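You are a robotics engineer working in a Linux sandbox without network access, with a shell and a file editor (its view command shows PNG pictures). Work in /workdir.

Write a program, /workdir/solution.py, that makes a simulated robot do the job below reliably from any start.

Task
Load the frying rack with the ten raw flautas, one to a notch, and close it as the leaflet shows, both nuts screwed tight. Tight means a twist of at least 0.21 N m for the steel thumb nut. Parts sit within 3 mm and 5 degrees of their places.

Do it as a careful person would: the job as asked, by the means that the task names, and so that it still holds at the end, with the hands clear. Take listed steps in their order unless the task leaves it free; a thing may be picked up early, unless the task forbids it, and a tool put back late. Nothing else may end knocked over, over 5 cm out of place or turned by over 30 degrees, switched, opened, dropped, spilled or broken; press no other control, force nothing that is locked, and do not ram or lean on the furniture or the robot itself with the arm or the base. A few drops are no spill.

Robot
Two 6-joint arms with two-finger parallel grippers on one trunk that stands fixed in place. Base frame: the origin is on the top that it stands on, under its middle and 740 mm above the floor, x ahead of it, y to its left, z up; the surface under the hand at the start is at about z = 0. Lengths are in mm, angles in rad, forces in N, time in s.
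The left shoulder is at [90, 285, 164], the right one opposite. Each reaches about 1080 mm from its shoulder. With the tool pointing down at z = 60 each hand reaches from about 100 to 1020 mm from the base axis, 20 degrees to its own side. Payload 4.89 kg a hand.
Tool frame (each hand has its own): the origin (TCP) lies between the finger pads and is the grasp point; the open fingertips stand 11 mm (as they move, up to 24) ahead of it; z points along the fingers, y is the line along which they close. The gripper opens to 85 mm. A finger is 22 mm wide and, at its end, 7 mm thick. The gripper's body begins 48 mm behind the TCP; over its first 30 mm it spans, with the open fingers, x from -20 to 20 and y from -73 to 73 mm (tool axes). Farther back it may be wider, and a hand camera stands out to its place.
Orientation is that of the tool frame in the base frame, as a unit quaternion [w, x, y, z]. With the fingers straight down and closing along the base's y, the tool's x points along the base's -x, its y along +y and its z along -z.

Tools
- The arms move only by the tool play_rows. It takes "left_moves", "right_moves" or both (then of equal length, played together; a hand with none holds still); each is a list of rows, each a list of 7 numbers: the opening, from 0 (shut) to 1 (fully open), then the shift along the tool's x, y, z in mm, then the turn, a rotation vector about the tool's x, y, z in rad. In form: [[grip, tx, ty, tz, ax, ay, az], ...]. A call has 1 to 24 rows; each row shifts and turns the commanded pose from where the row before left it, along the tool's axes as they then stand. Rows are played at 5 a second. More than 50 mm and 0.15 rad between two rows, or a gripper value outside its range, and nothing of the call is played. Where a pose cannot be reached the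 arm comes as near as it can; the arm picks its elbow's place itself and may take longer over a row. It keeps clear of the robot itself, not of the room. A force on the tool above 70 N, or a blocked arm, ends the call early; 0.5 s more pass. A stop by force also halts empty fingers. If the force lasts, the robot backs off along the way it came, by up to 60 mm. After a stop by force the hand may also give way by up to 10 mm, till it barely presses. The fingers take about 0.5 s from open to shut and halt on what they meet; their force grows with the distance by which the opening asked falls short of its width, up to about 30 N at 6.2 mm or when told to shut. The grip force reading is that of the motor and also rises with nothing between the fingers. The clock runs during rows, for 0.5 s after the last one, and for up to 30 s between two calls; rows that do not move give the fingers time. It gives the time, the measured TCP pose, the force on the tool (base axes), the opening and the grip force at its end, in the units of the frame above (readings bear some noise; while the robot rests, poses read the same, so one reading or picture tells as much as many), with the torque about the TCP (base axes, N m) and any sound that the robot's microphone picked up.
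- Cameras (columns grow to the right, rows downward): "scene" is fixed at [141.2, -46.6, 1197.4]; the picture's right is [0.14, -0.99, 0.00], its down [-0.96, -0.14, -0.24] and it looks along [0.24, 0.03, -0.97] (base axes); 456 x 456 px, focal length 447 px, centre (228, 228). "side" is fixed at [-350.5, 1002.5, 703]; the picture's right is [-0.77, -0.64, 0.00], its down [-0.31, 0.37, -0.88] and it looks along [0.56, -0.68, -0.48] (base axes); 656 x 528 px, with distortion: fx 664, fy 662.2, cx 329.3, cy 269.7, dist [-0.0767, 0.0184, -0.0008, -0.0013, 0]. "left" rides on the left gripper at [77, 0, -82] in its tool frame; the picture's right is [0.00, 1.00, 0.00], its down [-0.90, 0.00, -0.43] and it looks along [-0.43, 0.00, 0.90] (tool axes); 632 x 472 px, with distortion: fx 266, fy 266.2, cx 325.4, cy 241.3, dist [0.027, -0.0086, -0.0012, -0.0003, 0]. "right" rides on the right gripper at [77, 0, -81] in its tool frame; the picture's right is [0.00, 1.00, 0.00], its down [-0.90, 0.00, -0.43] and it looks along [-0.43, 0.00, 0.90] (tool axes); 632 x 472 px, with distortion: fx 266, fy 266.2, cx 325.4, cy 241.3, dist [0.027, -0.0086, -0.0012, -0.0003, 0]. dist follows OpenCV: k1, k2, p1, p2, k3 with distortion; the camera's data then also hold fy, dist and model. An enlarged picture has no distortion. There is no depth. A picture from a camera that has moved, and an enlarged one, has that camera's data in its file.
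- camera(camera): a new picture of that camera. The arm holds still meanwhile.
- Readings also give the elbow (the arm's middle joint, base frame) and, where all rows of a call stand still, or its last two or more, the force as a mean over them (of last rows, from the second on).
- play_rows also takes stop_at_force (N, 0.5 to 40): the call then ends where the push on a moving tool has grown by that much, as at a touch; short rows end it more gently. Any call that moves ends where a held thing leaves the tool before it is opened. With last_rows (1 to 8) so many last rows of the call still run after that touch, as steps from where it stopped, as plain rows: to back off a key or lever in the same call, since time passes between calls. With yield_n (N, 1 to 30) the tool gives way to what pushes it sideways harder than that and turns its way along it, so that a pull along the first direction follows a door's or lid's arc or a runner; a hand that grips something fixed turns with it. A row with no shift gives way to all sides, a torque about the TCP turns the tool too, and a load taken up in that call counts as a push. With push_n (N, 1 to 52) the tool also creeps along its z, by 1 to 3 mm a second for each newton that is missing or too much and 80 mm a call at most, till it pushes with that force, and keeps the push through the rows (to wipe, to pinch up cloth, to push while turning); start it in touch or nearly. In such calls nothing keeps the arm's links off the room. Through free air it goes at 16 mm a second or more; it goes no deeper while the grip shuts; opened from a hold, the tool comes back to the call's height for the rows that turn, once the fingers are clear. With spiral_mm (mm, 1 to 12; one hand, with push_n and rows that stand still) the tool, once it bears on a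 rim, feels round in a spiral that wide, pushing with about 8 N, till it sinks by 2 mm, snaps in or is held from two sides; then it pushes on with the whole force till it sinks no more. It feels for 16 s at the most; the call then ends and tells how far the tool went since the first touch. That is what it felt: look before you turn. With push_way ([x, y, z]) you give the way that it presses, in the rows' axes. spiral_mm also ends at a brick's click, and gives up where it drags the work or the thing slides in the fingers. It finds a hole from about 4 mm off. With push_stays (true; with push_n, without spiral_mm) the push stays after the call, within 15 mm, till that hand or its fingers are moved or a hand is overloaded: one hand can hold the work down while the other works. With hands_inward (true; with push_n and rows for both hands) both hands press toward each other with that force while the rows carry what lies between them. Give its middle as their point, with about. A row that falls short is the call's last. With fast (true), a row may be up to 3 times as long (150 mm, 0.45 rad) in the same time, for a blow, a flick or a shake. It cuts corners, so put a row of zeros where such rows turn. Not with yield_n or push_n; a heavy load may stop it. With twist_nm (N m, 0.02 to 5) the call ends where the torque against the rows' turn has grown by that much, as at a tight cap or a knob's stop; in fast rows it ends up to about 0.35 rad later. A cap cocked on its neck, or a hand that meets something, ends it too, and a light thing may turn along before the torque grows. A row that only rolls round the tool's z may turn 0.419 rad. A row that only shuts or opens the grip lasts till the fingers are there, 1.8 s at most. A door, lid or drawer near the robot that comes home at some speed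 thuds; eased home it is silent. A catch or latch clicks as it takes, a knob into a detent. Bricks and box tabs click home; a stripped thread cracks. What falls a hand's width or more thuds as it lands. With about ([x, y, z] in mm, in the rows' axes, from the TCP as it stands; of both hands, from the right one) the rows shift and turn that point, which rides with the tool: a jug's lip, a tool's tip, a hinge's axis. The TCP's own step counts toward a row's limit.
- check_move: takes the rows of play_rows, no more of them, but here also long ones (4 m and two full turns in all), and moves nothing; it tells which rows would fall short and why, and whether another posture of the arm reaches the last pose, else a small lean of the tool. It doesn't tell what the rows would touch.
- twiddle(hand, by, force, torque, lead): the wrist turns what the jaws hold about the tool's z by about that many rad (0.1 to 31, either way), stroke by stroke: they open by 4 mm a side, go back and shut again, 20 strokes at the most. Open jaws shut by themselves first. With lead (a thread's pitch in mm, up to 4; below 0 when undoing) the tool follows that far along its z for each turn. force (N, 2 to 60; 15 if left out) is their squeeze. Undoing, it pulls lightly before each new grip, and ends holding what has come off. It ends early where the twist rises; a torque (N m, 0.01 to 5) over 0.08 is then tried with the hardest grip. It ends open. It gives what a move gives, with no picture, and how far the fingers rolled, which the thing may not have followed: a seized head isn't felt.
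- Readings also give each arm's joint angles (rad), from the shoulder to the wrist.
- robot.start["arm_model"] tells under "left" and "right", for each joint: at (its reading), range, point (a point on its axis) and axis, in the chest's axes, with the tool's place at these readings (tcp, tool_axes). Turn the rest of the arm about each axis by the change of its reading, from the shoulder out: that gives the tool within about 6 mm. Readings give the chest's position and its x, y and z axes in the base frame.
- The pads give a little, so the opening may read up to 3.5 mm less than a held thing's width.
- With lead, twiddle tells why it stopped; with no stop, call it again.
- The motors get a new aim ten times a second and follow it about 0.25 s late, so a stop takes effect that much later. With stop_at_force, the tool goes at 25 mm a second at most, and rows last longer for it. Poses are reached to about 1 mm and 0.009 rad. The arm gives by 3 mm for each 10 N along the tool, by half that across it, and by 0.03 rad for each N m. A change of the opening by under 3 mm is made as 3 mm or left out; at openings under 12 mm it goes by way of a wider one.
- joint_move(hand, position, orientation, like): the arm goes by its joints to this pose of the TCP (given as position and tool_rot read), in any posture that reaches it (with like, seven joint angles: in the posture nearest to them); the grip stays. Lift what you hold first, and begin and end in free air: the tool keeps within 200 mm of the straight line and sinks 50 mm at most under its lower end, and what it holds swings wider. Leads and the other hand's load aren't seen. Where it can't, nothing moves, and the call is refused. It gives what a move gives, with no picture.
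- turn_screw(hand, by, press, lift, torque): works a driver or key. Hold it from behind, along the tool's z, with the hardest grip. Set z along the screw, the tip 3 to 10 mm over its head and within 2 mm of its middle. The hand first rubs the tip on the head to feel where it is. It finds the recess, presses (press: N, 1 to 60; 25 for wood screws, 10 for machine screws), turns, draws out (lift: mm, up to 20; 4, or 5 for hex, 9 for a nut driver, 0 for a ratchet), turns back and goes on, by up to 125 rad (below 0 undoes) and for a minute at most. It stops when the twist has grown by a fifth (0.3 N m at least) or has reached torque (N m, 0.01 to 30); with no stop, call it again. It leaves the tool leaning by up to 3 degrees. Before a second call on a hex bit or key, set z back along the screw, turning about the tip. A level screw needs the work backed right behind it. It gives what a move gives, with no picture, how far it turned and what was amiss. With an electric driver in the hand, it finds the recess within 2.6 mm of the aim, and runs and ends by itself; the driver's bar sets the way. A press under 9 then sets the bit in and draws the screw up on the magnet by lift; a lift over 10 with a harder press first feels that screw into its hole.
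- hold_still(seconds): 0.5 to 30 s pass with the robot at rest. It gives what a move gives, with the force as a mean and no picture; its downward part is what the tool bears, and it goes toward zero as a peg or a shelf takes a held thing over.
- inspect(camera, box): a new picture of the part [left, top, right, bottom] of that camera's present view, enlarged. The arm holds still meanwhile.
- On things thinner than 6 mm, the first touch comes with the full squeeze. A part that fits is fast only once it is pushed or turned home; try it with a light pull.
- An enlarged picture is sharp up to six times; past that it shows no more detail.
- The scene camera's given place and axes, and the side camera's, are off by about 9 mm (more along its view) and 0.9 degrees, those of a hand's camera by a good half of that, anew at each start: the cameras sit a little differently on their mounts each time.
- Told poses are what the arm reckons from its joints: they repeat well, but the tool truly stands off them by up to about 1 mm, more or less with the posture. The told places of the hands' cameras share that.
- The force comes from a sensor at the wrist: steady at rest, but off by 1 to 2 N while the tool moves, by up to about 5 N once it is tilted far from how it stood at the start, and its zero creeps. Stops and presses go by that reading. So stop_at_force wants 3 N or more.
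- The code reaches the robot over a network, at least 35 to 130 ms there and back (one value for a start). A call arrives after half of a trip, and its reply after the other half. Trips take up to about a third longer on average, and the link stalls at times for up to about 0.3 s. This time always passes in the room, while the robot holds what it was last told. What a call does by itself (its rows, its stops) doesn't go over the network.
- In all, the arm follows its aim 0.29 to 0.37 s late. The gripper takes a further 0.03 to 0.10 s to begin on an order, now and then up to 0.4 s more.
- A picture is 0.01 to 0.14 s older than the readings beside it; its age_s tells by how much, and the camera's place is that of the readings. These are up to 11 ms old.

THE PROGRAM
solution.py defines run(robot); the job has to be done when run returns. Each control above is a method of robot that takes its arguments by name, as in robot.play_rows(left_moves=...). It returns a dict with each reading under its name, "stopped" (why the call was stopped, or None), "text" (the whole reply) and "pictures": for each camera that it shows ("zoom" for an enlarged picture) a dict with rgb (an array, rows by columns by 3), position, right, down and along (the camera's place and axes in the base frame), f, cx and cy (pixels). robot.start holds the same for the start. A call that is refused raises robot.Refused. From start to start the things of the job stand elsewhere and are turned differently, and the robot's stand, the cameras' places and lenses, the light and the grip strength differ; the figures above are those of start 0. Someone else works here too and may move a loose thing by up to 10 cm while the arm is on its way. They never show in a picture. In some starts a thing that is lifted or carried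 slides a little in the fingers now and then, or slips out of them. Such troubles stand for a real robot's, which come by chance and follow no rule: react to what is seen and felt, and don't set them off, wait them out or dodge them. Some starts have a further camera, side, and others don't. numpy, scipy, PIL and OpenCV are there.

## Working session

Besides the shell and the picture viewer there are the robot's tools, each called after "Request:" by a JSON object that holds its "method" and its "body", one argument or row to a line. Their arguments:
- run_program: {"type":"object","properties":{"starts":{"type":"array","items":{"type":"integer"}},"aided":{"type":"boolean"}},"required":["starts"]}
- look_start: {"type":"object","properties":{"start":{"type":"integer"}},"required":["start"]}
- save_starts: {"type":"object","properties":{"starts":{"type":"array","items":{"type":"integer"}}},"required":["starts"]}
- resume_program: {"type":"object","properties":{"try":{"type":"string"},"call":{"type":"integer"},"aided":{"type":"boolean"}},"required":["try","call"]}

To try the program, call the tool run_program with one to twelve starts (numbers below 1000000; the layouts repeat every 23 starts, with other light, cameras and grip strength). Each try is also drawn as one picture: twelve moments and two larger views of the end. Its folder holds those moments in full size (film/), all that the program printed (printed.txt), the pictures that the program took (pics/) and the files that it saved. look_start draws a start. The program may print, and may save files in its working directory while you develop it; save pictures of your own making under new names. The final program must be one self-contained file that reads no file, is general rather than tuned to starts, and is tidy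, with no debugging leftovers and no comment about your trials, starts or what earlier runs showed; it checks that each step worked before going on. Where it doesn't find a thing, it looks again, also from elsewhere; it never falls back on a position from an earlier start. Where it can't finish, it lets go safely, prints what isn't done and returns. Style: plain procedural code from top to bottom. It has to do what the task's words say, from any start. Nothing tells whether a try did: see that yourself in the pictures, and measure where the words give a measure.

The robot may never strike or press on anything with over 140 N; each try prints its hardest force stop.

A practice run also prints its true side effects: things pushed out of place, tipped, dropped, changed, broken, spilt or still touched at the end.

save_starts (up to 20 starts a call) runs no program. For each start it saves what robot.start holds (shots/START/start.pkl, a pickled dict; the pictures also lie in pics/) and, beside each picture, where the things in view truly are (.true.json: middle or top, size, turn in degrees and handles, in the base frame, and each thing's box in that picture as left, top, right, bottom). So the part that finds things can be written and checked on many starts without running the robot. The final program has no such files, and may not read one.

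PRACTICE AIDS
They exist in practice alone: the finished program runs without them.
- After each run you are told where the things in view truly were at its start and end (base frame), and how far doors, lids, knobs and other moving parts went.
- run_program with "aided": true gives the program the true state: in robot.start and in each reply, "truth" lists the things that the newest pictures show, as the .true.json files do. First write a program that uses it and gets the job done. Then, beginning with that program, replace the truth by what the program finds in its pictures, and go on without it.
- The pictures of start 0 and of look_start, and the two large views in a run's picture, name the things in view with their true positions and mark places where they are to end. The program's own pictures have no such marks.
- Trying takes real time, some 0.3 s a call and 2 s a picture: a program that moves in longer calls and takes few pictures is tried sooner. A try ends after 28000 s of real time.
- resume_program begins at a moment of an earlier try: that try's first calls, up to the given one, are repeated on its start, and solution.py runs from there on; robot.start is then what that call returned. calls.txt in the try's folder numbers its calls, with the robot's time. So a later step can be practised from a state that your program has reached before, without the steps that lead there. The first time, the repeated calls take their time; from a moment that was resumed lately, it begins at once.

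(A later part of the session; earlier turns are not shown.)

```bash
cd /workdir && cat src/c_arms.py src/d_vision.py
```

```text
# ---------------------------------------------------------------- the arms
SIDE = {"right": 1.0, "left": -1.0}
FULL_OPENING = 85.0
WRIST_TO_TCP, WRIST_OUT, WRIST_SIDE = 242.0, 100.0, 133.5
CAMERA = shift(77, 0, -82) @ turn(y=-0.444) @ turn(z=np.pi / 2)  # as told, in the tool's frame
TABLE = box(-500, 1500, -1500, 1500, -100, 0)
BACK_WALL = dict(box(0, 400, -1500, 1500, -300, 900), frame=shift(515) @ turn(y=0.47) @ shift(200, 0, 300))
CAMERA_POLE = box(-200, 55, -110, 110, 0, 1200)
RACK_ROOM = box(60, 600, -350, 400, 0, POST_TOP)


def call(name, **arguments):
    try:
        reply = getattr(S["robot"], name)(**arguments)
    except S["robot"].Refused as refusal:
        raise Setback("%s was refused: %s" % (name, refusal))
    if "left_position" in reply:
        S["reading"] = reply
    if S["held"]:
        S["held"]["frame"] = tool() @ S["held"]["in hand"]
    return reply


def reading(name):
    """A reading of the hand that is at work."""
    return np.array(S["reading"][S["hand"] + "_" + name], float)


def tool():
    return shift(*reading("position")) @ turn(*Rotation.from_quat(np.roll(reading("tool_rot"), -1)).as_rotvec())


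def shoulder():
    return S["shoulders"][S["hand"]]


def posture(T):
    """The arm's swing and the wrist's roll at a tool frame, and the wrist's joints; None where it can't get there."""
    mirror = np.array([1, SIDE[S["hand"]], 1])
    along, across = T[:3, 2] * mirror, T[:3, 1] * mirror * mirror[1]
    wrist = (T[:3, 3] - shoulder()) * mirror - WRIST_TO_TCP * along
    if norm(wrist[:2]) < WRIST_SIDE + 25:
        return None
    swing = np.arctan2(wrist[1], wrist[0]) - np.arcsin(WRIST_SIDE / norm(wrist[:2]))
    side = np.array([-np.sin(swing), np.cos(swing), 0])
    axis = unit(np.cross(along, side))
    zero = unit(side - along * (side @ along))
    roll = np.arctan2(np.cross(zero, across) @ along, zero @ across)
    joints = np.array([wrist, wrist - WRIST_OUT * axis, wrist - WRIST_OUT * axis - WRIST_SIDE * side])
    if abs(roll) > 2.95 or not 145 < norm(joints[2]) < 800:
        return None
    return swing, roll, shoulder() + joints * mirror


def fingertip(width):
    return np.interp(width, [20, 26, 38, 60, 85], [24, 23.4, 22, 18.5, 11])


def fingers(width):
    """The gripper as far as its camera sees it, in the tool's frame."""
    tip, y = fingertip(width), width / 2
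    steps = [(11, y, y + 7, tip - 7, tip), (11, y, y + 13.5, tip - 28, tip - 7), (11, y, y + 19, tip - 37, tip - 28),
             (20, 7, y + 30, tip - 48, tip - 37), (20, 7, y / 2 + 46, -40, tip - 48), (20, 7, y / 4 + 62, -75, -40)]
    return [box(-x, x, s * y0, s * y1, z0, z1) for x, y0, y1, z0, z1 in steps for s in (-1, 1)]


def skin(solids, step):
    """Points all over the surface of solids."""
    points = []
    for solid in solids:
        half = solid["half"]
        p = np.stack(np.meshgrid(*[np.linspace(-h, h, int(2 * h / step) + 2) for h in half]), -1).reshape(-1, 3)
        p = p[(abs(p) > half - 0.01).any(1)]
        if solid["round"]:
            p[:, :2] = unit(p[:, :2]) * abs(p[:, :2]).max(1)[:, None]
        points.append(apply(solid["frame"], p))
    return np.concatenate(points)


@functools.lru_cache(None)
def hand_skin(width):
    palm = [box(-30, 30, -40, 40, -95, -48)]
    body = [rod(np.eye(4), 42, -200, -95), box(62, 102, -22, 22, -112, -77), box(30, 80, -16, 16, -126, -100)]
    return np.concatenate([skin(fingers(width)[:6], 4), skin(fingers(width)[6:] + palm, 6), skin(body, 11)])


@functools.lru_cache(None)
def kind_skin(kind):
    return skin(SHAPES[kind], 5 if kind in ("spacer", "nut", "flauta") else 9)


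def part_skin(part):
    return apply(part["frame"], kind_skin(part["kind"]))


def gap(points, solids, most=30.0):
    """The least distance between points and solids, up to most."""
    tree = cKDTree(points) if len(solids) > 12 else None
    for solid in solids:
        near = points
        if tree and norm(solid["half"]) < 200:
            near = points[tree.query_ball_point(solid["frame"][:3, 3], max(norm(solid["half"]) + most, 0))]
        if len(near):
            most = min(most, distance(solid, near).min())
    return most


def obstacles(*left_out):
    """The solids of all that the hand may hit, the table first."""
    feet = [rod(shift(x, y), 68, 0, 230) for x, y, _ in S["shoulders"].values()]
    return [TABLE, BACK_WALL, CAMERA_POLE] + feet + solids_but(S["held"], *left_out)


def clearance(T, width, solids, loaded=False):
    """How far the hand, its wrist and maybe its load keep from solids at a tool frame; below 0 if they hit or the
    arm can't get there."""
    arm, points = posture(T), hand_skin(round(width))
    if arm is None:
        return -99.0
    if loaded and S["held"]:
        points = np.concatenate([points, apply(S["held"]["in hand"], kind_skin(S["held"]["kind"]))])
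    return min(gap(apply(T, points), solids), gap(arm[2], solids, 92.0) - 62)


def path(start, end, step):
    """Tool frames along a straight way that bends round the arm's own foot and keeps the wrist from winding up."""
    (lean0, yaw0), (lean1, yaw1) = lean_and_yaw(start), lean_and_yaw(end)
    arms = posture(start), posture(end)
    about = SIDE[S["hand"]] * (arms[1][0] - arms[0][0] - arms[1][1] + arms[0][1]) if all(arms) else 0.0
    yaw1 = yaw0 + about + wrap(yaw1 - yaw0 - about)
    a, b = start[:3, 3] - shoulder(), end[:3, 3] - shoulder()

    def point(share):
        p = a + share * (b - a)
        return shoulder() + p * np.append([max(1.0, min(norm(a[:2]), norm(b[:2])) / norm(p[:2]))] * 2, 1)

    length = 20 * norm(np.diff([point(share) for share in np.linspace(0, 1, 21)], axis=0)).max()
    n = int(np.ceil(max(length, 320 * np.hypot(yaw1 - yaw0, norm(lean1 - lean0)) * (1 + norm(lean0) / 3)) / step - 0.01))
    return [shift(*point(share)) @ turn(*lean0 + share * (lean1 - lean0)) @ turn(z=yaw0 + share * (yaw1 - yaw0)) @ DOWN
            for share in np.arange(1, n + 1) / max(n, 1)]


def route(stations, step):
    stations = [aim()] + list(stations)
    return [frame for a, b in zip(stations, stations[1:]) for frame in path(a, b, step)]


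def aim():
    """The tool frame that the arm was last told to take; the one that it reads strays a little from it."""
    return S["aim"].setdefault(S["hand"], tool())


def reckon(share):
    """Brings the aim nearer to the reading by a share, or onto it where the two can't belong together."""
    error = inverse(aim()) @ tool()
    if norm(error[:3, 3]) > 2.2 or norm(rotvec(error)) > 0.02:
        share = 1.0
    S["aim"][S["hand"]] = aim() @ shift(*share * error[:3, 3]) @ turn(*share * rotvec(error))


def rows_for(frames):
    steps = [inverse(a) @ b for a, b in zip([aim()] + frames, frames)]
    grip = S["opening"][S["hand"]] / FULL_OPENING
    return [[grip, *map(float, step[:3, 3]), *map(float, rotvec(step))] for step in steps]


def play(frames, **options):
    """Moves the hand through frames, one to a row. Gives whether a force stopped it."""
    frames, stopped = frames + (frames[-1:] or [aim()]), False
    while frames and not stopped:
        batch, frames = frames[:24], frames[24:]
        way = unit(batch[-1][:3, 3] - aim()[:3, 3])
        reply = call("play_rows", **{S["hand"] + "_moves": rows_for(batch)}, **options)
        stopped, short = bool(reply["stopped"]), tool()[:3, 3] - batch[-1][:3, 3]
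        S["aim"][S["hand"]] = shift(*way * (way @ short)) @ batch[-1] if stopped else batch[-1]
        if stopped:
            reckon(0.0)
        elif norm(short) > 7 or any("out of reach" in key for key in reply):
            reckon(1.0)
            raise Setback("the arm can't get where it was sent")
    if S["held"] and not holds(S["held"]):
        raise Setback("the %s left the fingers" % S["held"]["kind"])
    return stopped


def move(*stations):
    """Moves the hand through free air, straight from station to station."""
    for _ in range(2):
        if play(route(stations, 30.0 if S["held"] else 44.0)):
            raise Setback("the hand was stopped on its way")
        reckon(0.4)
        if norm(tool()[:3, 3] - stations[-1][:3, 3]) < 3:
            return
        stations = stations[-1:]
    raise Setback("the hand didn't get where it was sent")


def raised(T, z):
    return shift(z=max(z - T[2, 3], 0)) @ T


def passes(*stations):
    """Whether the arm, with the fingers as they now stand, gets through these tool frames clear of the robot itself."""
    frames = route(stations, 100.0)
    frames = frames[::-(len(frames) // 25 + 1)][::-1]
    return not frames or not any(
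        "fall short" in key for key in call("check_move", **{S["hand"] + "_moves": rows_for(frames)}))


def reachable(*stations):
    """Whether the hand gets to these tool frames by a high way."""
    return passes(raised(aim(), 230), raised(stations[0], 230), *stations)


def travel(goal):
    """Moves the hand to a tool frame by the lowest way that is clear, wherever the rack may have got to."""
    start, solids, tight = aim(), obstacles() + [RACK_ROOM], []
    open_air = pointing([400, -300 * SIDE[S["hand"]], 330], 0)
    heights = [z for z in range(70, 440, 20) if z > min(start[2, 3], goal[2, 3], 420) - 20]
    for z, via in [(z, []) for z in heights] + [(230, [open_air])]:
        way, least = [raised(start, z), *via, raised(goal, z)], 30.0
        for T in way[:1] + [T for a, b in zip(way, way[1:]) for T in path(a, b, 35.0)]:
            least = min(least, clearance(T, S["opening"][S["hand"]], solids, loaded=True))
            if least < 0:
                break
        if least <= 15:
            tight.append((least + z / 1000, way))
        elif passes(*way, goal):
            return move(*way, goal)
    for _, way in sorted(tight, key=lambda entry: -entry[0]):
        if way[0][2, 3] > 200 and passes(*way, goal):
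            return move(*way, goal)
    raise Setback("the hand has no clear way")


def feel(goal, force, step=5.0):
    """Moves the hand to a tool frame close by, in short steps. Gives whether it met something with that force."""
    return play(route([goal], step), stop_at_force=force)


def set_opening(width):
    S["opening"][S["hand"]] = float(width)
    call("play_rows", **{S["hand"] + "_moves": [[width / FULL_OPENING, 0, 0, 0, 0, 0, 0]] * 2})


def park(wide=False):
    """Takes the hand aside; wide swings the whole arm out of the other one's way."""
    side = SIDE[S["hand"]]
    goal = pointing([190, -820 * side, 350], -1.3 * side) if wide else pointing([430, -480 * side, 330], 0)
    if norm(tool()[:3, 3] - goal[:3, 3]) > 10:
        travel(goal)


def use(hand, wide=False):
    """Puts a hand to work, with the other one out of its way."""
    S["hand"] = "left" if hand == "right" else "right"
    park(wide)
    S["hand"] = hand
# ---------------------------------------------------------------- pictures
# A picture is a dict with rgb, the camera's frame, f, its centre, and the edges found in it.
BINS = 12


def camera_frame(T):
    return T @ CAMERA @ S["mount"][S["hand"]]


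def shoot(points, margin):
    """An enlarged picture from the hand's camera that shows these points with a margin round them."""
    points = apply(inverse(camera_frame(tool())), np.reshape(points, (-1, 3)))
    lens, depth = S["lens"][S["hand"]], np.maximum(points[:, 2:], 40.0)
    low = ((points[:, :2] - margin) * lens["f"] / depth).min(0)
    high = ((points[:, :2] + margin) * lens["f"] / depth).max(0)
    size = np.array(lens["rgb"].shape[1::-1])
    half = size * np.clip(max((high - low) / size), 1 / 6, 1) / 2
    middle = np.clip((low + high) / 2 + [lens["cx"], lens["cy"]], half, size - half)
    corners = [int(round(v)) for v in (*middle - half, *middle + half)]
    zoom = call("inspect", camera=S["hand"], box=corners)["pictures"]["zoom"]
    axes = Rotation.from_matrix(np.column_stack([zoom["right"], zoom["down"], zoom["along"]]))
    T = shift(*reading("position")) @ turn(*axes.as_rotvec()) @ turn(*-rotvec(CAMERA))
    hands = [dict(solid, frame=T @ solid["frame"], half=solid["half"] + 1) for solid in fingers(reading("width"))]
    return dict(rgb=zoom["rgb"], tool=T, frame=camera_frame(T), f=zoom["f"], hands=hands,
                centre=np.array([zoom["cx"], zoom["cy"]]) - 0.5)


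def project(picture, points):
    p = apply(inverse(picture["frame"]), points)
    return picture["centre"] + picture["f"] * p[..., :2] / np.maximum(p[..., 2:], 1.0)


def on_level(picture, pixels, z):
    """Where the rays through pixels meet the level z."""
    eye = picture["frame"][:3, 3]
    rays = np.insert((pixels - picture["centre"]) / picture["f"], 2, 1.0, axis=-1) @ picture["frame"][:3, :3].T
    return eye + rays * (z - eye[2]) / np.minimum(rays[..., 2:], -1e-3)


def in_view(picture, pixels, border=3):
    return ((pixels > border) & (pixels < np.array(picture["rgb"].shape[1::-1]) - 1 - border)).all(-1)


def sample(image, pixels):
    pixels = np.float32(pixels).reshape(1, -1, 2)
    rows = [cv2.remap(image, pixels[:, i:i + 30000], None, cv2.INTER_LINEAR, borderMode=cv2.BORDER_REPLICATE)[0]
            for i in range(0, pixels.shape[1], 30000)]
    return np.concatenate(rows)


def yellowness(rgb):
    return np.minimum(rgb[..., 0], rgb[..., 1]) - rgb[..., 2]


def find_edges(image, light, blur, contrast):
    """Points on the edges in an image, finer than a pixel, and the directions in which the edges run."""
    image, light = cv2.GaussianBlur(image, (0, 0), blur), cv2.GaussianBlur(light, (0, 0), 1.2 + blur)
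    gx, gy = cv2.Sobel(image, -1, 1, 0) / 8, cv2.Sobel(image, -1, 0, 1) / 8
    xx, yy, xy = (gx * gx).mean(2), (gy * gy).mean(2), (gx * gy).mean(2)
    strength = np.sqrt((xx + yy + np.hypot(xx - yy, 2 * xy)) / 2)
    noise = np.percentile(strength[(light > 5) & (light < 245)], 35)
    v, u = np.nonzero(strength > np.maximum(2.3 * noise, contrast * light / 2.5 / np.hypot(blur, 1)))
    angle = np.arctan2(2 * xy[v, u], (xx - yy)[v, u]) / 2
    pixels, across = np.stack([u, v], 1), np.stack([np.cos(angle), np.sin(angle)], 1)
    before, here, after = sample(strength, pixels - across), strength[v, u], sample(strength, pixels + across)
    beside = np.minimum(*(sample(strength, pixels + side * 3.5 * blur * across) for side in (-1, 1)))
    peak = (here > before) & (here >= after) & (here - beside > 1.6 * noise) & (here > 1.6 * beside)
    offset = (after - before)[peak] / (4 * here - 2 * before - 2 * after)[peak]
    return pixels[peak] + offset[:, None] * across[peak], across[peak] @ [[0, 1], [-1, 0]]


def bin_of(ways):
    return np.int32(np.round(np.arctan2(ways[..., 1], ways[..., 0]) / np.pi * BINS)) % BINS


def edge_gaps(pixels, ways, size):
    """For each direction an image of how far the nearest edge that runs that way is."""
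    pixels = np.int32(np.round(pixels))
    inside = ((pixels >= 0) & (pixels < size)).all(1)
    (u, v), angle = pixels[inside].T, np.arctan2(ways[inside, 1], ways[inside, 0]) / np.pi * BINS
    blank = np.ones((BINS, size[1], size[0]), np.uint8)
    for near in (-0.6, 0, 0.6):
        blank[np.int32(np.round(angle + near)) % BINS, v, u] = 0
    return np.stack([np.minimum(cv2.distanceTransform(b, cv2.DIST_L2, 3), 999) for b in blank])


def keyed(pixels, ways):
    """Edge points with their directions as further coordinates, so that nearness takes both."""
    return np.column_stack([pixels, 3 * (ways[:, 0] ** 2 - ways[:, 1] ** 2), 6 * ways[:, 0] * ways[:, 1]])


def edges(picture, part):
    """The edges of a picture that suit a part; they are worked out once. Where the picture names known things, their
    edges are left out."""
    name = "dough edges" if part["kind"] == "flauta" else "edges"
    if name not in picture:
        rgb, size = np.float32(picture["rgb"]), pixel_size(picture, place_of(part))
        light = rgb.mean(2)
        if name == "edges":
            pixels, ways = find_edges(rgb, light, 0.8, 0.04)
        else:
            pixels, ways = find_edges(np.dstack([yellowness(rgb), 0.35 * light]), light + 40, np.clip(1.1 / size, 1, 4), 0.07)
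        for thing in picture.get("known", ()):
            known, runs = trace(picture, *outline(thing, picture["frame"][:3, 3], 1.5, solids_but(thing)))
            strange = cKDTree(keyed(size * known, runs)).query(keyed(size * pixels, ways))[0] > 1.8
            pixels, ways = pixels[strange], ways[strange]
        picture[name] = dict(pixels=pixels, ways=ways, tree=cKDTree(keyed(pixels, ways)),
                             gaps=edge_gaps(pixels, ways, picture["rgb"].shape[1::-1]))
    return picture[name]


def pixel_size(picture, point):
    return max(apply(inverse(picture["frame"]), point)[2], 40.0) / picture["f"]


def seen_outline(picture, part, others):
    """The part's outline, as far as it should show in a picture."""
    step = STEP.get(part["kind"], 3.5)
    points, ways = outline(part, picture["frame"][:3, 3], step, list(others) + picture["hands"])
    shows = in_view(picture, project(picture, points))
    return points[shows], ways[shows]


def trace(picture, points, ways):
    pixels = project(picture, points)
    return pixels, unit(project(picture, points + 0.1 * ways) - pixels)


def match(picture, part, points, ways):
    """For points of an outline: the way across it in the picture, and how many pixels that way the nearest edge lies."""
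    pixels, runs = trace(picture, points, ways)
    found, across = edges(picture, part), runs @ [[0, -1], [1, 0]]
    nearest = found["tree"].query(keyed(pixels, runs))[1]
    step = found["pixels"][nearest] - pixels
    miss = (step * across).sum(1)
    alike = abs((found["ways"][nearest] * runs).sum(1)) > 0.9
    return across, np.where(alike & (abs((step * runs).sum(1)) < 1.5 + abs(miss) / 2), miss, 999.0)


def leeway(picture, part):
    """How many pixels an edge may lie off the part's outline."""
    return max(0.8, part.get("play", ROUGHNESS.get(part["kind"], 0.25)) / pixel_size(picture, place_of(part)))


def likeness(picture, part, others=()):
    """The share of the part's outline that a picture shows; edges of all directions have to show."""
    points, ways = seen_outline(picture, part, others)
    if len(points) < 12:
        return 0.0
    across, miss = match(picture, part, points, ways)
    shown = np.exp(-(miss / leeway(picture, part) / 1.7) ** 2)
    length = norm(project(picture, points + ways) - project(picture, points))
    angles = np.arange(8) * np.pi / 8
    weights = length * (np.stack([np.cos(angles), np.sin(angles)], 1) @ across.T) ** 6
    worst = min((weights @ shown + 0.5 * length.mean()) / (weights.sum(1) + length.mean()))
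    score = np.sqrt(worst * (length @ shown) / length.sum())
    return float(score * coloured(picture, part, others) if part["kind"] in ("flauta", "tray") else score)


def coloured(picture, part, others):
    """The share of a flauta's back that has the colour of dough in a picture, or of the tray's top that is red."""
    eye = picture["frame"][:3, 3]
    if part["kind"] == "flauta":
        points = apply(part["frame"], [[x, 0, 0] for x in range(-60, 61, 4)])
        points = points + 12 * unit(eye - points)
    else:
        points = apply(part["frame"], [[x, y, 8] for x in range(-135, 136, 15) for y in range(-140, 141, 20)])
    points = points[~hidden(points, eye, list(others) + picture["hands"], 0.5) & in_view(picture, project(picture, points))]
    if not len(points):
        return 0.0
    colours = sample(np.float32(picture["rgb"]), project(picture, points))
    red, green, _ = colours.T
    return np.mean((yellowness(colours) > 0.1 * red) & (red > 0.97 * green) if part["kind"] == "flauta" else red > 1.45 * green)


def nudged(frame, about, change):
    """A frame shifted and turned by six numbers along and round the axes of another."""
    return about @ shift(*change[:3]) @ turn(*change[3:]) @ inverse(about) @ frame


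def slopes(picture, points, about, slack):
    """How far the points move in the picture for each of the six nudges, by its slack."""
    pixels = project(picture, points)
    return np.stack([project(picture, apply(nudged(np.eye(4), about, 0.01 * change), points)) - pixels
                     for change in np.diag(slack)], -1) * 100


def fit(part, pictures, slack, about=None, others=()):
    """Moves a part till its outline lies on the edges in the pictures. Slack is how far it may be off, along and
    round the axes of the frame about (the base's axes at the part if left out). Gives the part with its likeness."""
    about = shift(*part["frame"][:3, 3]) if about is None else about
    slack, change, random = np.array(slack, float), np.zeros(6), np.random.default_rng(0)
    views = [(p, *seen_outline(p, part, others)) for p in pictures]
    views = [view for view in views if len(view[1]) >= 12]
    if not views:
        return dict(part, likeness=0.0)
    linear = []
    for picture, points, ways in views:
        some = random.permutation(len(points))[:250]
        pixels, runs = trace(picture, points[some], ways[some])
        linear.append((picture, pixels, bin_of(runs), slopes(picture, points[some], about, slack)))
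    guesses = np.zeros((1, 6))
    for spread in (1.0, 0.45, 0.2, 0.09):
        guesses = np.repeat(guesses, 600 // len(guesses), 0)
        guesses[1:] += random.normal(0, spread, (len(guesses) - 1, 6)) * (slack > 0)
        worth = -0.004 * (guesses ** 2).sum(1)
        for picture, pixels, bins, slope in linear:
            gaps, size = edges(picture, part)["gaps"], np.array(picture["rgb"].shape[1::-1]) - 1
            u, v = np.int32(np.clip(pixels[:, :, None] + slope @ guesses.T + 0.5, 0, size[:, None])).transpose(1, 0, 2)
            width = max(leeway(picture, part), 0.25 * spread * np.sqrt((slope ** 2).sum((1, 2)).mean()))
            worth += (1 / (1 + (gaps[bins[:, None], v, u] / width) ** 2)).mean(0) / len(linear)
        guesses = guesses[np.argsort(-worth)[:12]]
    change = guesses[0]
    for width in (3.0, 2.0, 1.5, 1.0, 1.0, 1.0, 1.0):
        moved = dict(part, frame=nudged(part["frame"], about, change * slack))
        normal, pull = np.eye(6), -change
        for picture, _, _ in views:
            points, ways = seen_outline(picture, moved, others)
            if len(points):
                across, miss = match(picture, part, points, ways)
                rows = np.einsum("ij,ijk->ik", across, slopes(picture, points, about, slack))
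                allowed = leeway(picture, part)
                weight = np.exp(-(miss / allowed / width / 1.7) ** 2) / allowed ** 2 / 4
                normal, pull = normal + (rows.T * weight) @ rows, pull + (rows.T * weight) @ miss
        change = change + np.linalg.solve(normal, pull)
    part = dict(part, frame=nudged(part["frame"], about, change * slack))
    return dict(part, likeness=min(likeness(picture, part, others) for picture, _, _ in views))


def sweep(picture, guesses, reach, count):
    """Slides parts that all stand at one spot over the level, by up to reach. Gives the places that suit the picture
    best, as parts with a rough likeness."""
    kind, middle = guesses[0]["kind"], guesses[0]["frame"][:3, 3]
    size = max(norm(s["frame"][:3, 3]) + norm(s["half"]) for s in SHAPES[kind])
    cell = 2.0 if size > 100 else 1.0
    n, pad, level = int(reach / cell), int((size + 30) / cell), middle[2] + LEVEL.get(kind, 0)
    corner = middle[:2] - (n + pad) * cell

    def flattened(pixels, runs):
        spots = on_level(picture, pixels, level)[:, :2]
        return (spots - corner) / cell, unit(on_level(picture, pixels + runs, level)[:, :2] - spots)

    found = edges(picture, guesses[0])
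    gaps = edge_gaps(*flattened(found["pixels"], found["ways"]), (2 * (n + pad) + 1,) * 2)
    nearness = np.uint16(40 * np.exp(-(gaps / 1.8) ** 2))
    best, which = np.zeros((2 * n + 1,) * 2), np.zeros((2 * n + 1,) * 2, int)
    for k, guess in enumerate(guesses):
        cells, runs = flattened(*trace(picture, *outline(guess, picture["frame"][:3, 3], 2.5 * STEP.get(kind, 3.5))))
        total = np.zeros(best.shape, np.uint16)
        for (u, v), b in zip(np.clip(np.int32(np.round(cells)) - n, 0, 2 * pad), bin_of(runs)):
            total += nearness[b, v:v + 2 * n + 1, u:u + 2 * n + 1]
        share = total / (40 * len(cells))
        which[share > best] = k
        best = np.maximum(best, share)
    v, u = np.nonzero(best == ndimage.maximum_filter(best, int(11 / cell)))
    return [dict(guesses[which[v[i], u[i]]], likeness=best[v[i], u[i]],
                 frame=shift((u[i] - n) * cell, (v[i] - n) * cell) @ guesses[which[v[i], u[i]]]["frame"])
            for i in np.argsort(-best[v, u])[:count]]


STEP = {"spacer": 1.5, "nut": 1.5, "flauta": 2.5}  # between the points of an outline
ROUGHNESS = {"flauta": 1.7, "nut": 0.3}  # how far true edges stray from the shape
LEVEL = {"base": 8, "tier": 8, "grid": 8, "handle": 5}  # the height of most edges in the part's frame
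```

```bash
cd /workdir && cat -n src/e_find.py
```

```text
     1	# ---------------------------------------------------------------- finding things
     2	COUNT = {"base": 1, "tray": 1, "grid": 1, "tier": 1, "handle": 1, "spacer": 4, "nut": 2, "flauta": 10}
     3	LEAST_LIKENESS = {"base": 0.5, "tray": 0.5, "grid": 0.55, "tier": 0.55, "handle": 0.5, "spacer": 0.6, "nut": 0.55,
     4	                  "flauta": 0.58}
     5	LEVELS = {"grid": (20, 0, 45), "tier": (20, 0, 45), "handle": (8, 0, 30), "spacer": (0, 55),
     6	          "nut": (0, 70), "flauta": (8, 45)}  # on which parts are looked for; after the first, those of fallen ones
     7	SMALL, PLATES = ("spacer", "nut"), ("grid", "tier", "handle")
     8	DRILL = [(340, 0, 0.25, 0), (270, 1.4, 0.25, 0.35), (330, 1.4, 0.55, -0.3), (270, 0, -0.1, 0), (330, -1.4, 0.55, 0.3),
     9	         (270, -1.4, 0.1, -0.35), (260, 0, 0.5, 0), (300, 0.7, 0.3, 0), (300, -0.7, 0.3, 0)]
    10	
    11	
    12	def parts_of(*kinds):
    13	    return [part for part in S["parts"] if part["kind"] in kinds]
    14	
    15	
    16	def loose(*kinds):
    17	    return [part for part in parts_of(*kinds) if "seat" not in part and part is not S["held"]]
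    18	
    19	
    20	def missing(kind):
    21	    return COUNT[kind] - len(parts_of(kind))
    22	
    23	
    24	def forget(part):
    25	    S["parts"] = [other for other in S["parts"] if other is not part]
    26	    S["last seen"][part["kind"]] = place_of(part)[:2]
    27	
    28	
    29	def move_rack(frame):
    30	    S["rack"]["frame"] = flat(*frame[:3, 3], heading(frame))
    31	    for part in S["parts"]:
    32	        if "seat" in part:
    33	            part["frame"] = S["rack"]["frame"] @ part["seat"]
    34	
    35	
    36	def viewing(target, away, yaw, pitch, aside=0.0):
    37	    """The tool frame at which the camera has a point so far away, above the fingers in its picture."""
    38	    T = pointing([0, 0, 0], yaw, pitch)
    39	    camera = camera_frame(T)
    40	    return shift(*target - away * camera[:3, :3] @ unit(np.array([aside, -0.2, 1.0])) - camera[:3, 3]) @ T
    41	
    42	
    43	def go_if_clear(goal):
    44	    if clearance(goal, S["opening"][S["hand"]], obstacles(), loaded=True) > 25 and reachable(goal):
    45	        travel(goal)
    46	        return True
    47	    return False
    48	
    49	
    50	def look_at(target, away, margin, twist=0.0):
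    51	    """A picture of a point, from above or as nearly so as the arm allows; None if it allows none."""
    52	    if not S["held"] and target[1] * SIDE[S["hand"]] > 170:
    53	        use("left" if target[1] > 0 else "right")
    54	    outward = np.arctan2(*(target - shoulder())[1::-1])
    55	    for yaw, pitch in itertools.product((0, 0.7, -0.7), (0.25, 0.45, 0.65, 0.05)):
    56	        if go_if_clear(viewing(target, away, outward + twist + yaw, pitch + 0.3 * abs(twist))):
    57	            return shoot(target, margin)
    58	    return None
    59	
    60	
    61	def look_for(kind, target, away, margin, twist):
    62	    """A picture of a point in which a new part may be; small ones are easily mistaken for bits of the big ones."""
    63	    picture = look_at(target, away, margin, twist)
    64	    if picture and kind in SMALL:
    65	        picture["known"] = [part for part in parts_of("base", "flauta", *PLATES)
    66	                            if in_view(picture, project(picture, part_skin(part))).any()]
    67	    return picture
    68	
    69	
    70	def rests(kind):
    71	    """The ways in which a part may rest on the level z = 0, as groups of frames."""
    72	    def turned(frame, n, span=np.pi):
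    73	        return [turn(z=angle) @ frame for angle in np.arange(n) * span / n]
    74	
    75	    if kind == "spacer":
    76	        return [[shift(z=15)], turned(shift(z=10.5) @ ALONG_X, 15)]
    77	    if kind == "nut":
    78	        return [[shift(z=14)], [shift(z=6) @ turn(x=np.pi)], turned(shift(z=13.5) @ ALONG_X, 24, 2 * np.pi),
    79	                turned(shift(z=14.7) @ turn(y=1.035), 24, 2 * np.pi)]
    80	    return [turned(shift(z=11.5), 60)] if kind == "flauta" else [turned(np.eye(4), 90)]
    81	
    82	
    83	def fitted(part, pictures, slack, others):
    84	    """A part fitted to pictures; one that may lie askew is free to tilt."""
    85	    tilt = 0.03 * slack if part.get("askew") else 0.02 if part["kind"] == "flauta" else 0
    86	    yaw = 0.1 if part["kind"] in SMALL else 0.05 if part["kind"] == "flauta" else 0.02
    87	    return fit(part, pictures, [slack, slack, slack, tilt, tilt, yaw], others=others)
    88	
    89	
    90	def refit(part, pictures, slack):
    91	    """Corrects the place of a part by new pictures. Gives whether they show it."""
    92	    found = fitted(part, pictures, slack, solids_but(part))
    93	    if found["likeness"] < LEAST_LIKENESS[part["kind"]] - 0.08:
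    94	        return False
    95	    part.update(found)
    96	    return True
    97	
    98	
    99	def propped(part, eye):
   100	    """The part slid along its line of sight to the lowest place where it shows and is clear of all known things;
   101	    None if it is one of those."""
   102	    kind, ray, solids = part["kind"], eye - place_of(part), solids_but()
   103	    peers = solids_of(parts_of(*SMALL) if kind in SMALL else parts_of(kind))
   104	    bottom, free = part_skin(part)[:, 2].min(), None
   105	    for level in range(100, LEVELS[kind][0] - 1, -2):
   106	        frame = shift(*ray * (level - bottom) / ray[2]) @ part["frame"]
   107	        core = apply(frame, kind_skin(kind)[::4] / 2)
   108	        if any(np.mean(distance(peer, core) < 0) > 0.5 for peer in peers):
   109	            return None
   110	        shows = not hidden(apply(frame, [[0, 0, 0]]) + 11 * unit(ray), eye, solids)[0]
   111	        if shows and gap(apply(frame, kind_skin(kind)), solids, 0.0) > -1.9:
   112	            free = dict(part, frame=frame, askew=level > LEVELS[kind][0] + 9)
   113	    return free
   114	
   115	
   116	def candidates(picture, kind, spot, level):
   117	    """The parts of a kind that a picture may show on about a level, the likeliest first."""
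   118	    reach, count, keep = (62, 2, 16) if kind in SMALL else (72, 10, 40) if kind == "flauta" else (200, 6, 6)
   119	    tiles = [spot + [x, y, level] for x, y in itertools.product(2 * reach * np.arange(-2, 3), repeat=2)]
   120	    tiles = [tile for tile in tiles if in_view(picture, project(picture, tile), -40)] if reach < 100 else [tiles[12]]
   121	    sought = dict(kind=kind, shape=rack_shape(False, True)) if kind == "base" else dict(kind=kind)
   122	    rough = [part for tile in tiles for group in rests(kind)
   123	             for part in sweep(picture, [dict(sought, frame=shift(*tile) @ T) for T in group], reach, count)]
   124	    rough.sort(key=lambda part: -part["likeness"])
   125	    if reach < 100:
   126	        rough = filter(None, (propped(part, picture["frame"][:3, 3]) for part in rough))
   127	    covers = ("base", "handle") if kind in PLATES else ("base",) + PLATES
   128	    others = solids_of(part for part in S["parts"] if "seat" in part or part["kind"] in covers and part["kind"] != kind)
   129	    found = [fitted(part, [picture], 1.5 if kind in SMALL else 4, [] if kind == "base" else others)
   130	             for part in itertools.islice(rough, keep)]
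   131	    found = [dict(part, level=level) for part in found if part["likeness"] > LEAST_LIKENESS[kind] - 0.2
   132	             and in_view(picture, project(picture, place_of(part)), 20) and not on_leaflet(place_of(part))]
   133	    return sorted(found, key=lambda part: -part["likeness"])
   134	
   135	
   136	def on_leaflet(point):
   137	    return distance(BACK_WALL, point) < 0 and abs(point[1]) < 260
   138	
   139	
   140	def is_sure(part):
   141	    return part["likeness"] > LEAST_LIKENESS[part["kind"]]
   142	
   143	
   144	def has_room(part):
   145	    """Whether no known part stands where this one would."""
   146	    if part["kind"] in PLATES:
   147	        return all(norm(place_of(part) - place_of(other)) > 40 for other in parts_of(*PLATES))
   148	    return gap(part_skin(part), solids_but()) > -3.5 and all(
   149	        norm(place_of(part) - place_of(other)) > 12 for other in S["parts"])
   150	
   151	
   152	def note(part, picture, doubtful):
   153	    """Adds a part that a picture may show to the known ones. If in doubt, it is first seen from near and from another
   154	    side. Gives whether it is there."""
   155	    kind, size = part["kind"], norm(kind_skin(part["kind"])).max()
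   156	    if not is_sure(part):
   157	        picture, doubtful = look_for(kind, place_of(part), 190 + size, 45 + size, 0.5), True
   158	        found = candidates(picture, kind, place_of(part) * [1, 1, 0], part["level"]) if picture else []
   159	        part = next(filter(has_room, found), None)
   160	        if part is None or part["likeness"] < LEAST_LIKENESS[kind] - 0.05:
   161	            return False
   162	    if doubtful or part.get("askew") or part["likeness"] < LEAST_LIKENESS[kind] + 0.15:
   163	        pictures = [picture, look_for(kind, place_of(part), 220 + size, 45 + size, -0.9)]
   164	        if pictures[-1] is None:
   165	            return False
   166	        solids = solids_of(other for other in S["parts"] if "seat" in other or other is S["rack"])
   167	        level, askew = (fitted(dict(part, askew=askew), pictures, 6, solids) for askew in (False, True))
   168	        part = askew if askew["likeness"] > level["likeness"] + 0.08 else level
   169	    if part["likeness"] < LEAST_LIKENESS[kind] - 0.05 or not has_room(part):
   170	        return False
   171	    S["parts"].append(part)
   172	    return True
   173	
   174	
   175	def spots(hint, spacing):
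   176	    """Points all over the table, the nearest to a hint first."""
   177	    grid = [hint + spacing * np.array([0.87 * i, j + i % 2 / 2]) for i in range(-4, 5) for j in range(-7, 8)]
   178	    grid = np.unique(np.clip([p for p in grid if 0 < p[0] < 600 and abs(p[1]) < 680], [90, -580], [480, 580]), axis=0)
   179	    return [np.append(p, 0) for p in sorted(grid, key=lambda p: norm(p - hint))]
   180	
   181	
   182	def search(kinds, wanted, fallen):
   183	    """Looks over the table for parts of these kinds, first where they were last seen, till none of the wanted kinds
   184	    is missing. With fallen, they may also lie on top of other things."""
   185	    away, margin, spacing = (400, 150, 230) if kinds[0] in SMALL else (450, 230, 260)
   186	    hint = S["last seen"][max(wanted, key=missing)]
   187	    for twist, spot in itertools.product((0.0, 0.8), spots(hint, spacing)):
   188	        picture = any(map(missing, wanted)) and look_for(kinds[0], spot, away, margin, twist)
   189	        for part in loose(*kinds) if picture else ():
   190	            shows = in_view(picture, project(picture, part_skin(part))).all()
   191	            if shows and fitted(part, [picture], 3, solids_but(part))["likeness"] < 0.35:
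   192	                forget(part)
   193	        for n in range(3 if fallen or twist else 1) if picture else ():
   194	            found = [part for kind in kinds for level in LEVELS[kind][n:n + 1] if missing(kind)
   195	                     for part in candidates(picture, kind, spot, level)]
   196	            mistakes = []
   197	            for part in sorted(found, key=lambda part: -part["likeness"]):
   198	                new = missing(part["kind"]) and has_room(part) and not any(
   199	                    other["kind"] == part["kind"] and norm(place_of(other) - place_of(part)) < 12 for other in mistakes)
   200	                if new and (is_sure(part) or len(mistakes) < 3) and not note(part, picture, fallen):
   201	                    mistakes.append(part)
   202	
   203	
   204	def find_tray():
   205	    """Looks for the tray under the plates; the job can be done without it."""
   206	    spot = np.mean([place_of(part) for part in loose(*PLATES)], 0) * [1, 1, 0]
   207	    picture = look_at(spot, 450, 230)
   208	    S["parts"] += filter(is_sure, candidates(picture, "tray", spot, 0)[:1] if picture else [])
   209	
   210	
   211	def find_rack():
   212	    """Looks for the rack, first where it was last seen."""
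   213	    known = S["rack"]["frame"]
   214	    for twist in (0.0, 0.8):
   215	        for spot in spots(known[:2, 3], 260)[:7]:
   216	            picture = look_at(spot, 460, 245, twist)
   217	            found = picture and candidates(picture, "base", spot, 0)
   218	            if found and is_sure(found[0]):
   219	                yaw = heading(known) + wrap(heading(found[0]["frame"]) - heading(known), np.pi)
   220	                move_rack(flat(*place_of(found[0])[:2], 0, yaw))
   221	                S["rack is"] = "just found"
   222	                return
   223	    raise GiveUp("the rack isn't to be found")
   224	
   225	
   226	def rack_shape(dots, plates):
   227	    """The rack with all that is in it. Its dots, which a load shades, and the plates' edges are looked for as told."""
   228	    load = [dict(solid, seen=solid["seen"] and plates and part["kind"] != "flauta") for part in S["parts"]
   229	            if "seat" in part for solid in solids_of([dict(part, frame=part["seat"])])]
   230	    return [solid if dots or not load else dict(solid, holes=[]) for solid in SHAPES["base"]] + load
   231	
   232	
   233	def follow_rack(picture, slack, by_posts):
   234	    """Corrects the place of the rack by a picture; by_posts leaves out the plates, which have play on them. A slack
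   235	    under 1 mm means that the rack was seen there a moment ago."""
   236	    def fit_rack(rack, slack, plates):
   237	        rack = dict(rack, shape=rack_shape(True, plates))
   238	        return fit(rack, [picture], [slack, slack, 0.25, 0, 0, slack / 150], others=others)
   239	
   240	    others = solids_of(part for part in S["parts"] if "seat" not in part and part is not S["rack"])
   241	    known = flat(*place_of(S["rack"])[:2], S["floor"][S["hand"]], heading(S["rack"]["frame"]))
   242	    found = fit_rack(dict(S["rack"], frame=known), slack, True)
   243	    least = 0.35 if S["rack is"] == "just found" or slack < 1 else 0.5
   244	    if likeness(picture, dict(found, shape=rack_shape(False, True), play=1.0), others) < least:
   245	        S["rack is"] = "lost"
   246	        raise Setback("the rack isn't where it was")
   247	    move_rack((fit_rack(found, 0.5, False) if by_posts else found)["frame"])
   248	
   249	
   250	def calibrate():
   251	    """Finds how the working hand's camera truly sits, from pictures of the rack from many sides."""
   252	    anchors, sightings = DOTS[[0, 4, 40, 44, 80, 84]], []
   253	    scale = np.array([8, 8, 8, 0.012, 0.012, 0.012])
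   254	
   255	    def misses(x):
   256	        mount, points = shift(*x[:3]) @ turn(*x[3:6]), apply(flat(*x[6:]), anchors)
   257	        return np.concatenate([0.3 * x[:6] / scale] + [
   258	            (project(dict(picture, frame=picture["tool"] @ CAMERA @ mount), points) - pixels).ravel()
   259	            * pixel_size(picture, points[0]) for picture, pixels in sightings])
   260	
   261	    for away, yaw, pitch, aside in DRILL * 3:
   262	        middle = place_of(S["rack"]) + [0, 0, 8]
   263	        outward = np.arctan2(*(middle - shoulder())[1::-1])
   264	        if not go_if_clear(viewing(middle, away, outward / 2 + yaw * SIDE[S["hand"]], pitch, aside * SIDE[S["hand"]])):
   265	            continue
   266	        picture = shoot(middle, 150)
   267	        guesses = [dict(S["rack"], frame=S["rack"]["frame"] @ turn(z=angle)) for angle in (-0.025, 0, 0.025)]
   268	        slack = [3, 3, 5, 0.015, 0.015, 0.02]
   269	        found = max((fit(part, [picture], slack) for part in sweep(picture, guesses, 35, 6)), key=lambda part: part["likeness"])
   270	        found = fit(found, [picture], slack)
   271	        if found["likeness"] < 0.6:
   272	            find_rack()
   273	            continue
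   274	        sightings.append((picture, project(picture, apply(found["frame"], anchors))))
   275	        while True:
   276	            best = least_squares(misses, [0] * 6 + [*place_of(found), heading(found["frame"])],
   277	                                 x_scale=[*scale, 8, 8, 8, 0.012])
   278	            if best.fun.std() < 0.45 or len(sightings) == 1:
   279	                break
   280	            sightings.pop(0)
   281	        S["mount"][S["hand"]] = shift(*best.x[:3]) @ turn(*best.x[3:6])
   282	        move_rack(flat(*best.x[6:]))
   283	        S["floor"][S["hand"]] = best.x[8]
   284	        if len(sightings) >= 6:
   285	            return
   286	    raise GiveUp("the %s camera couldn't be calibrated" % S["hand"])
```

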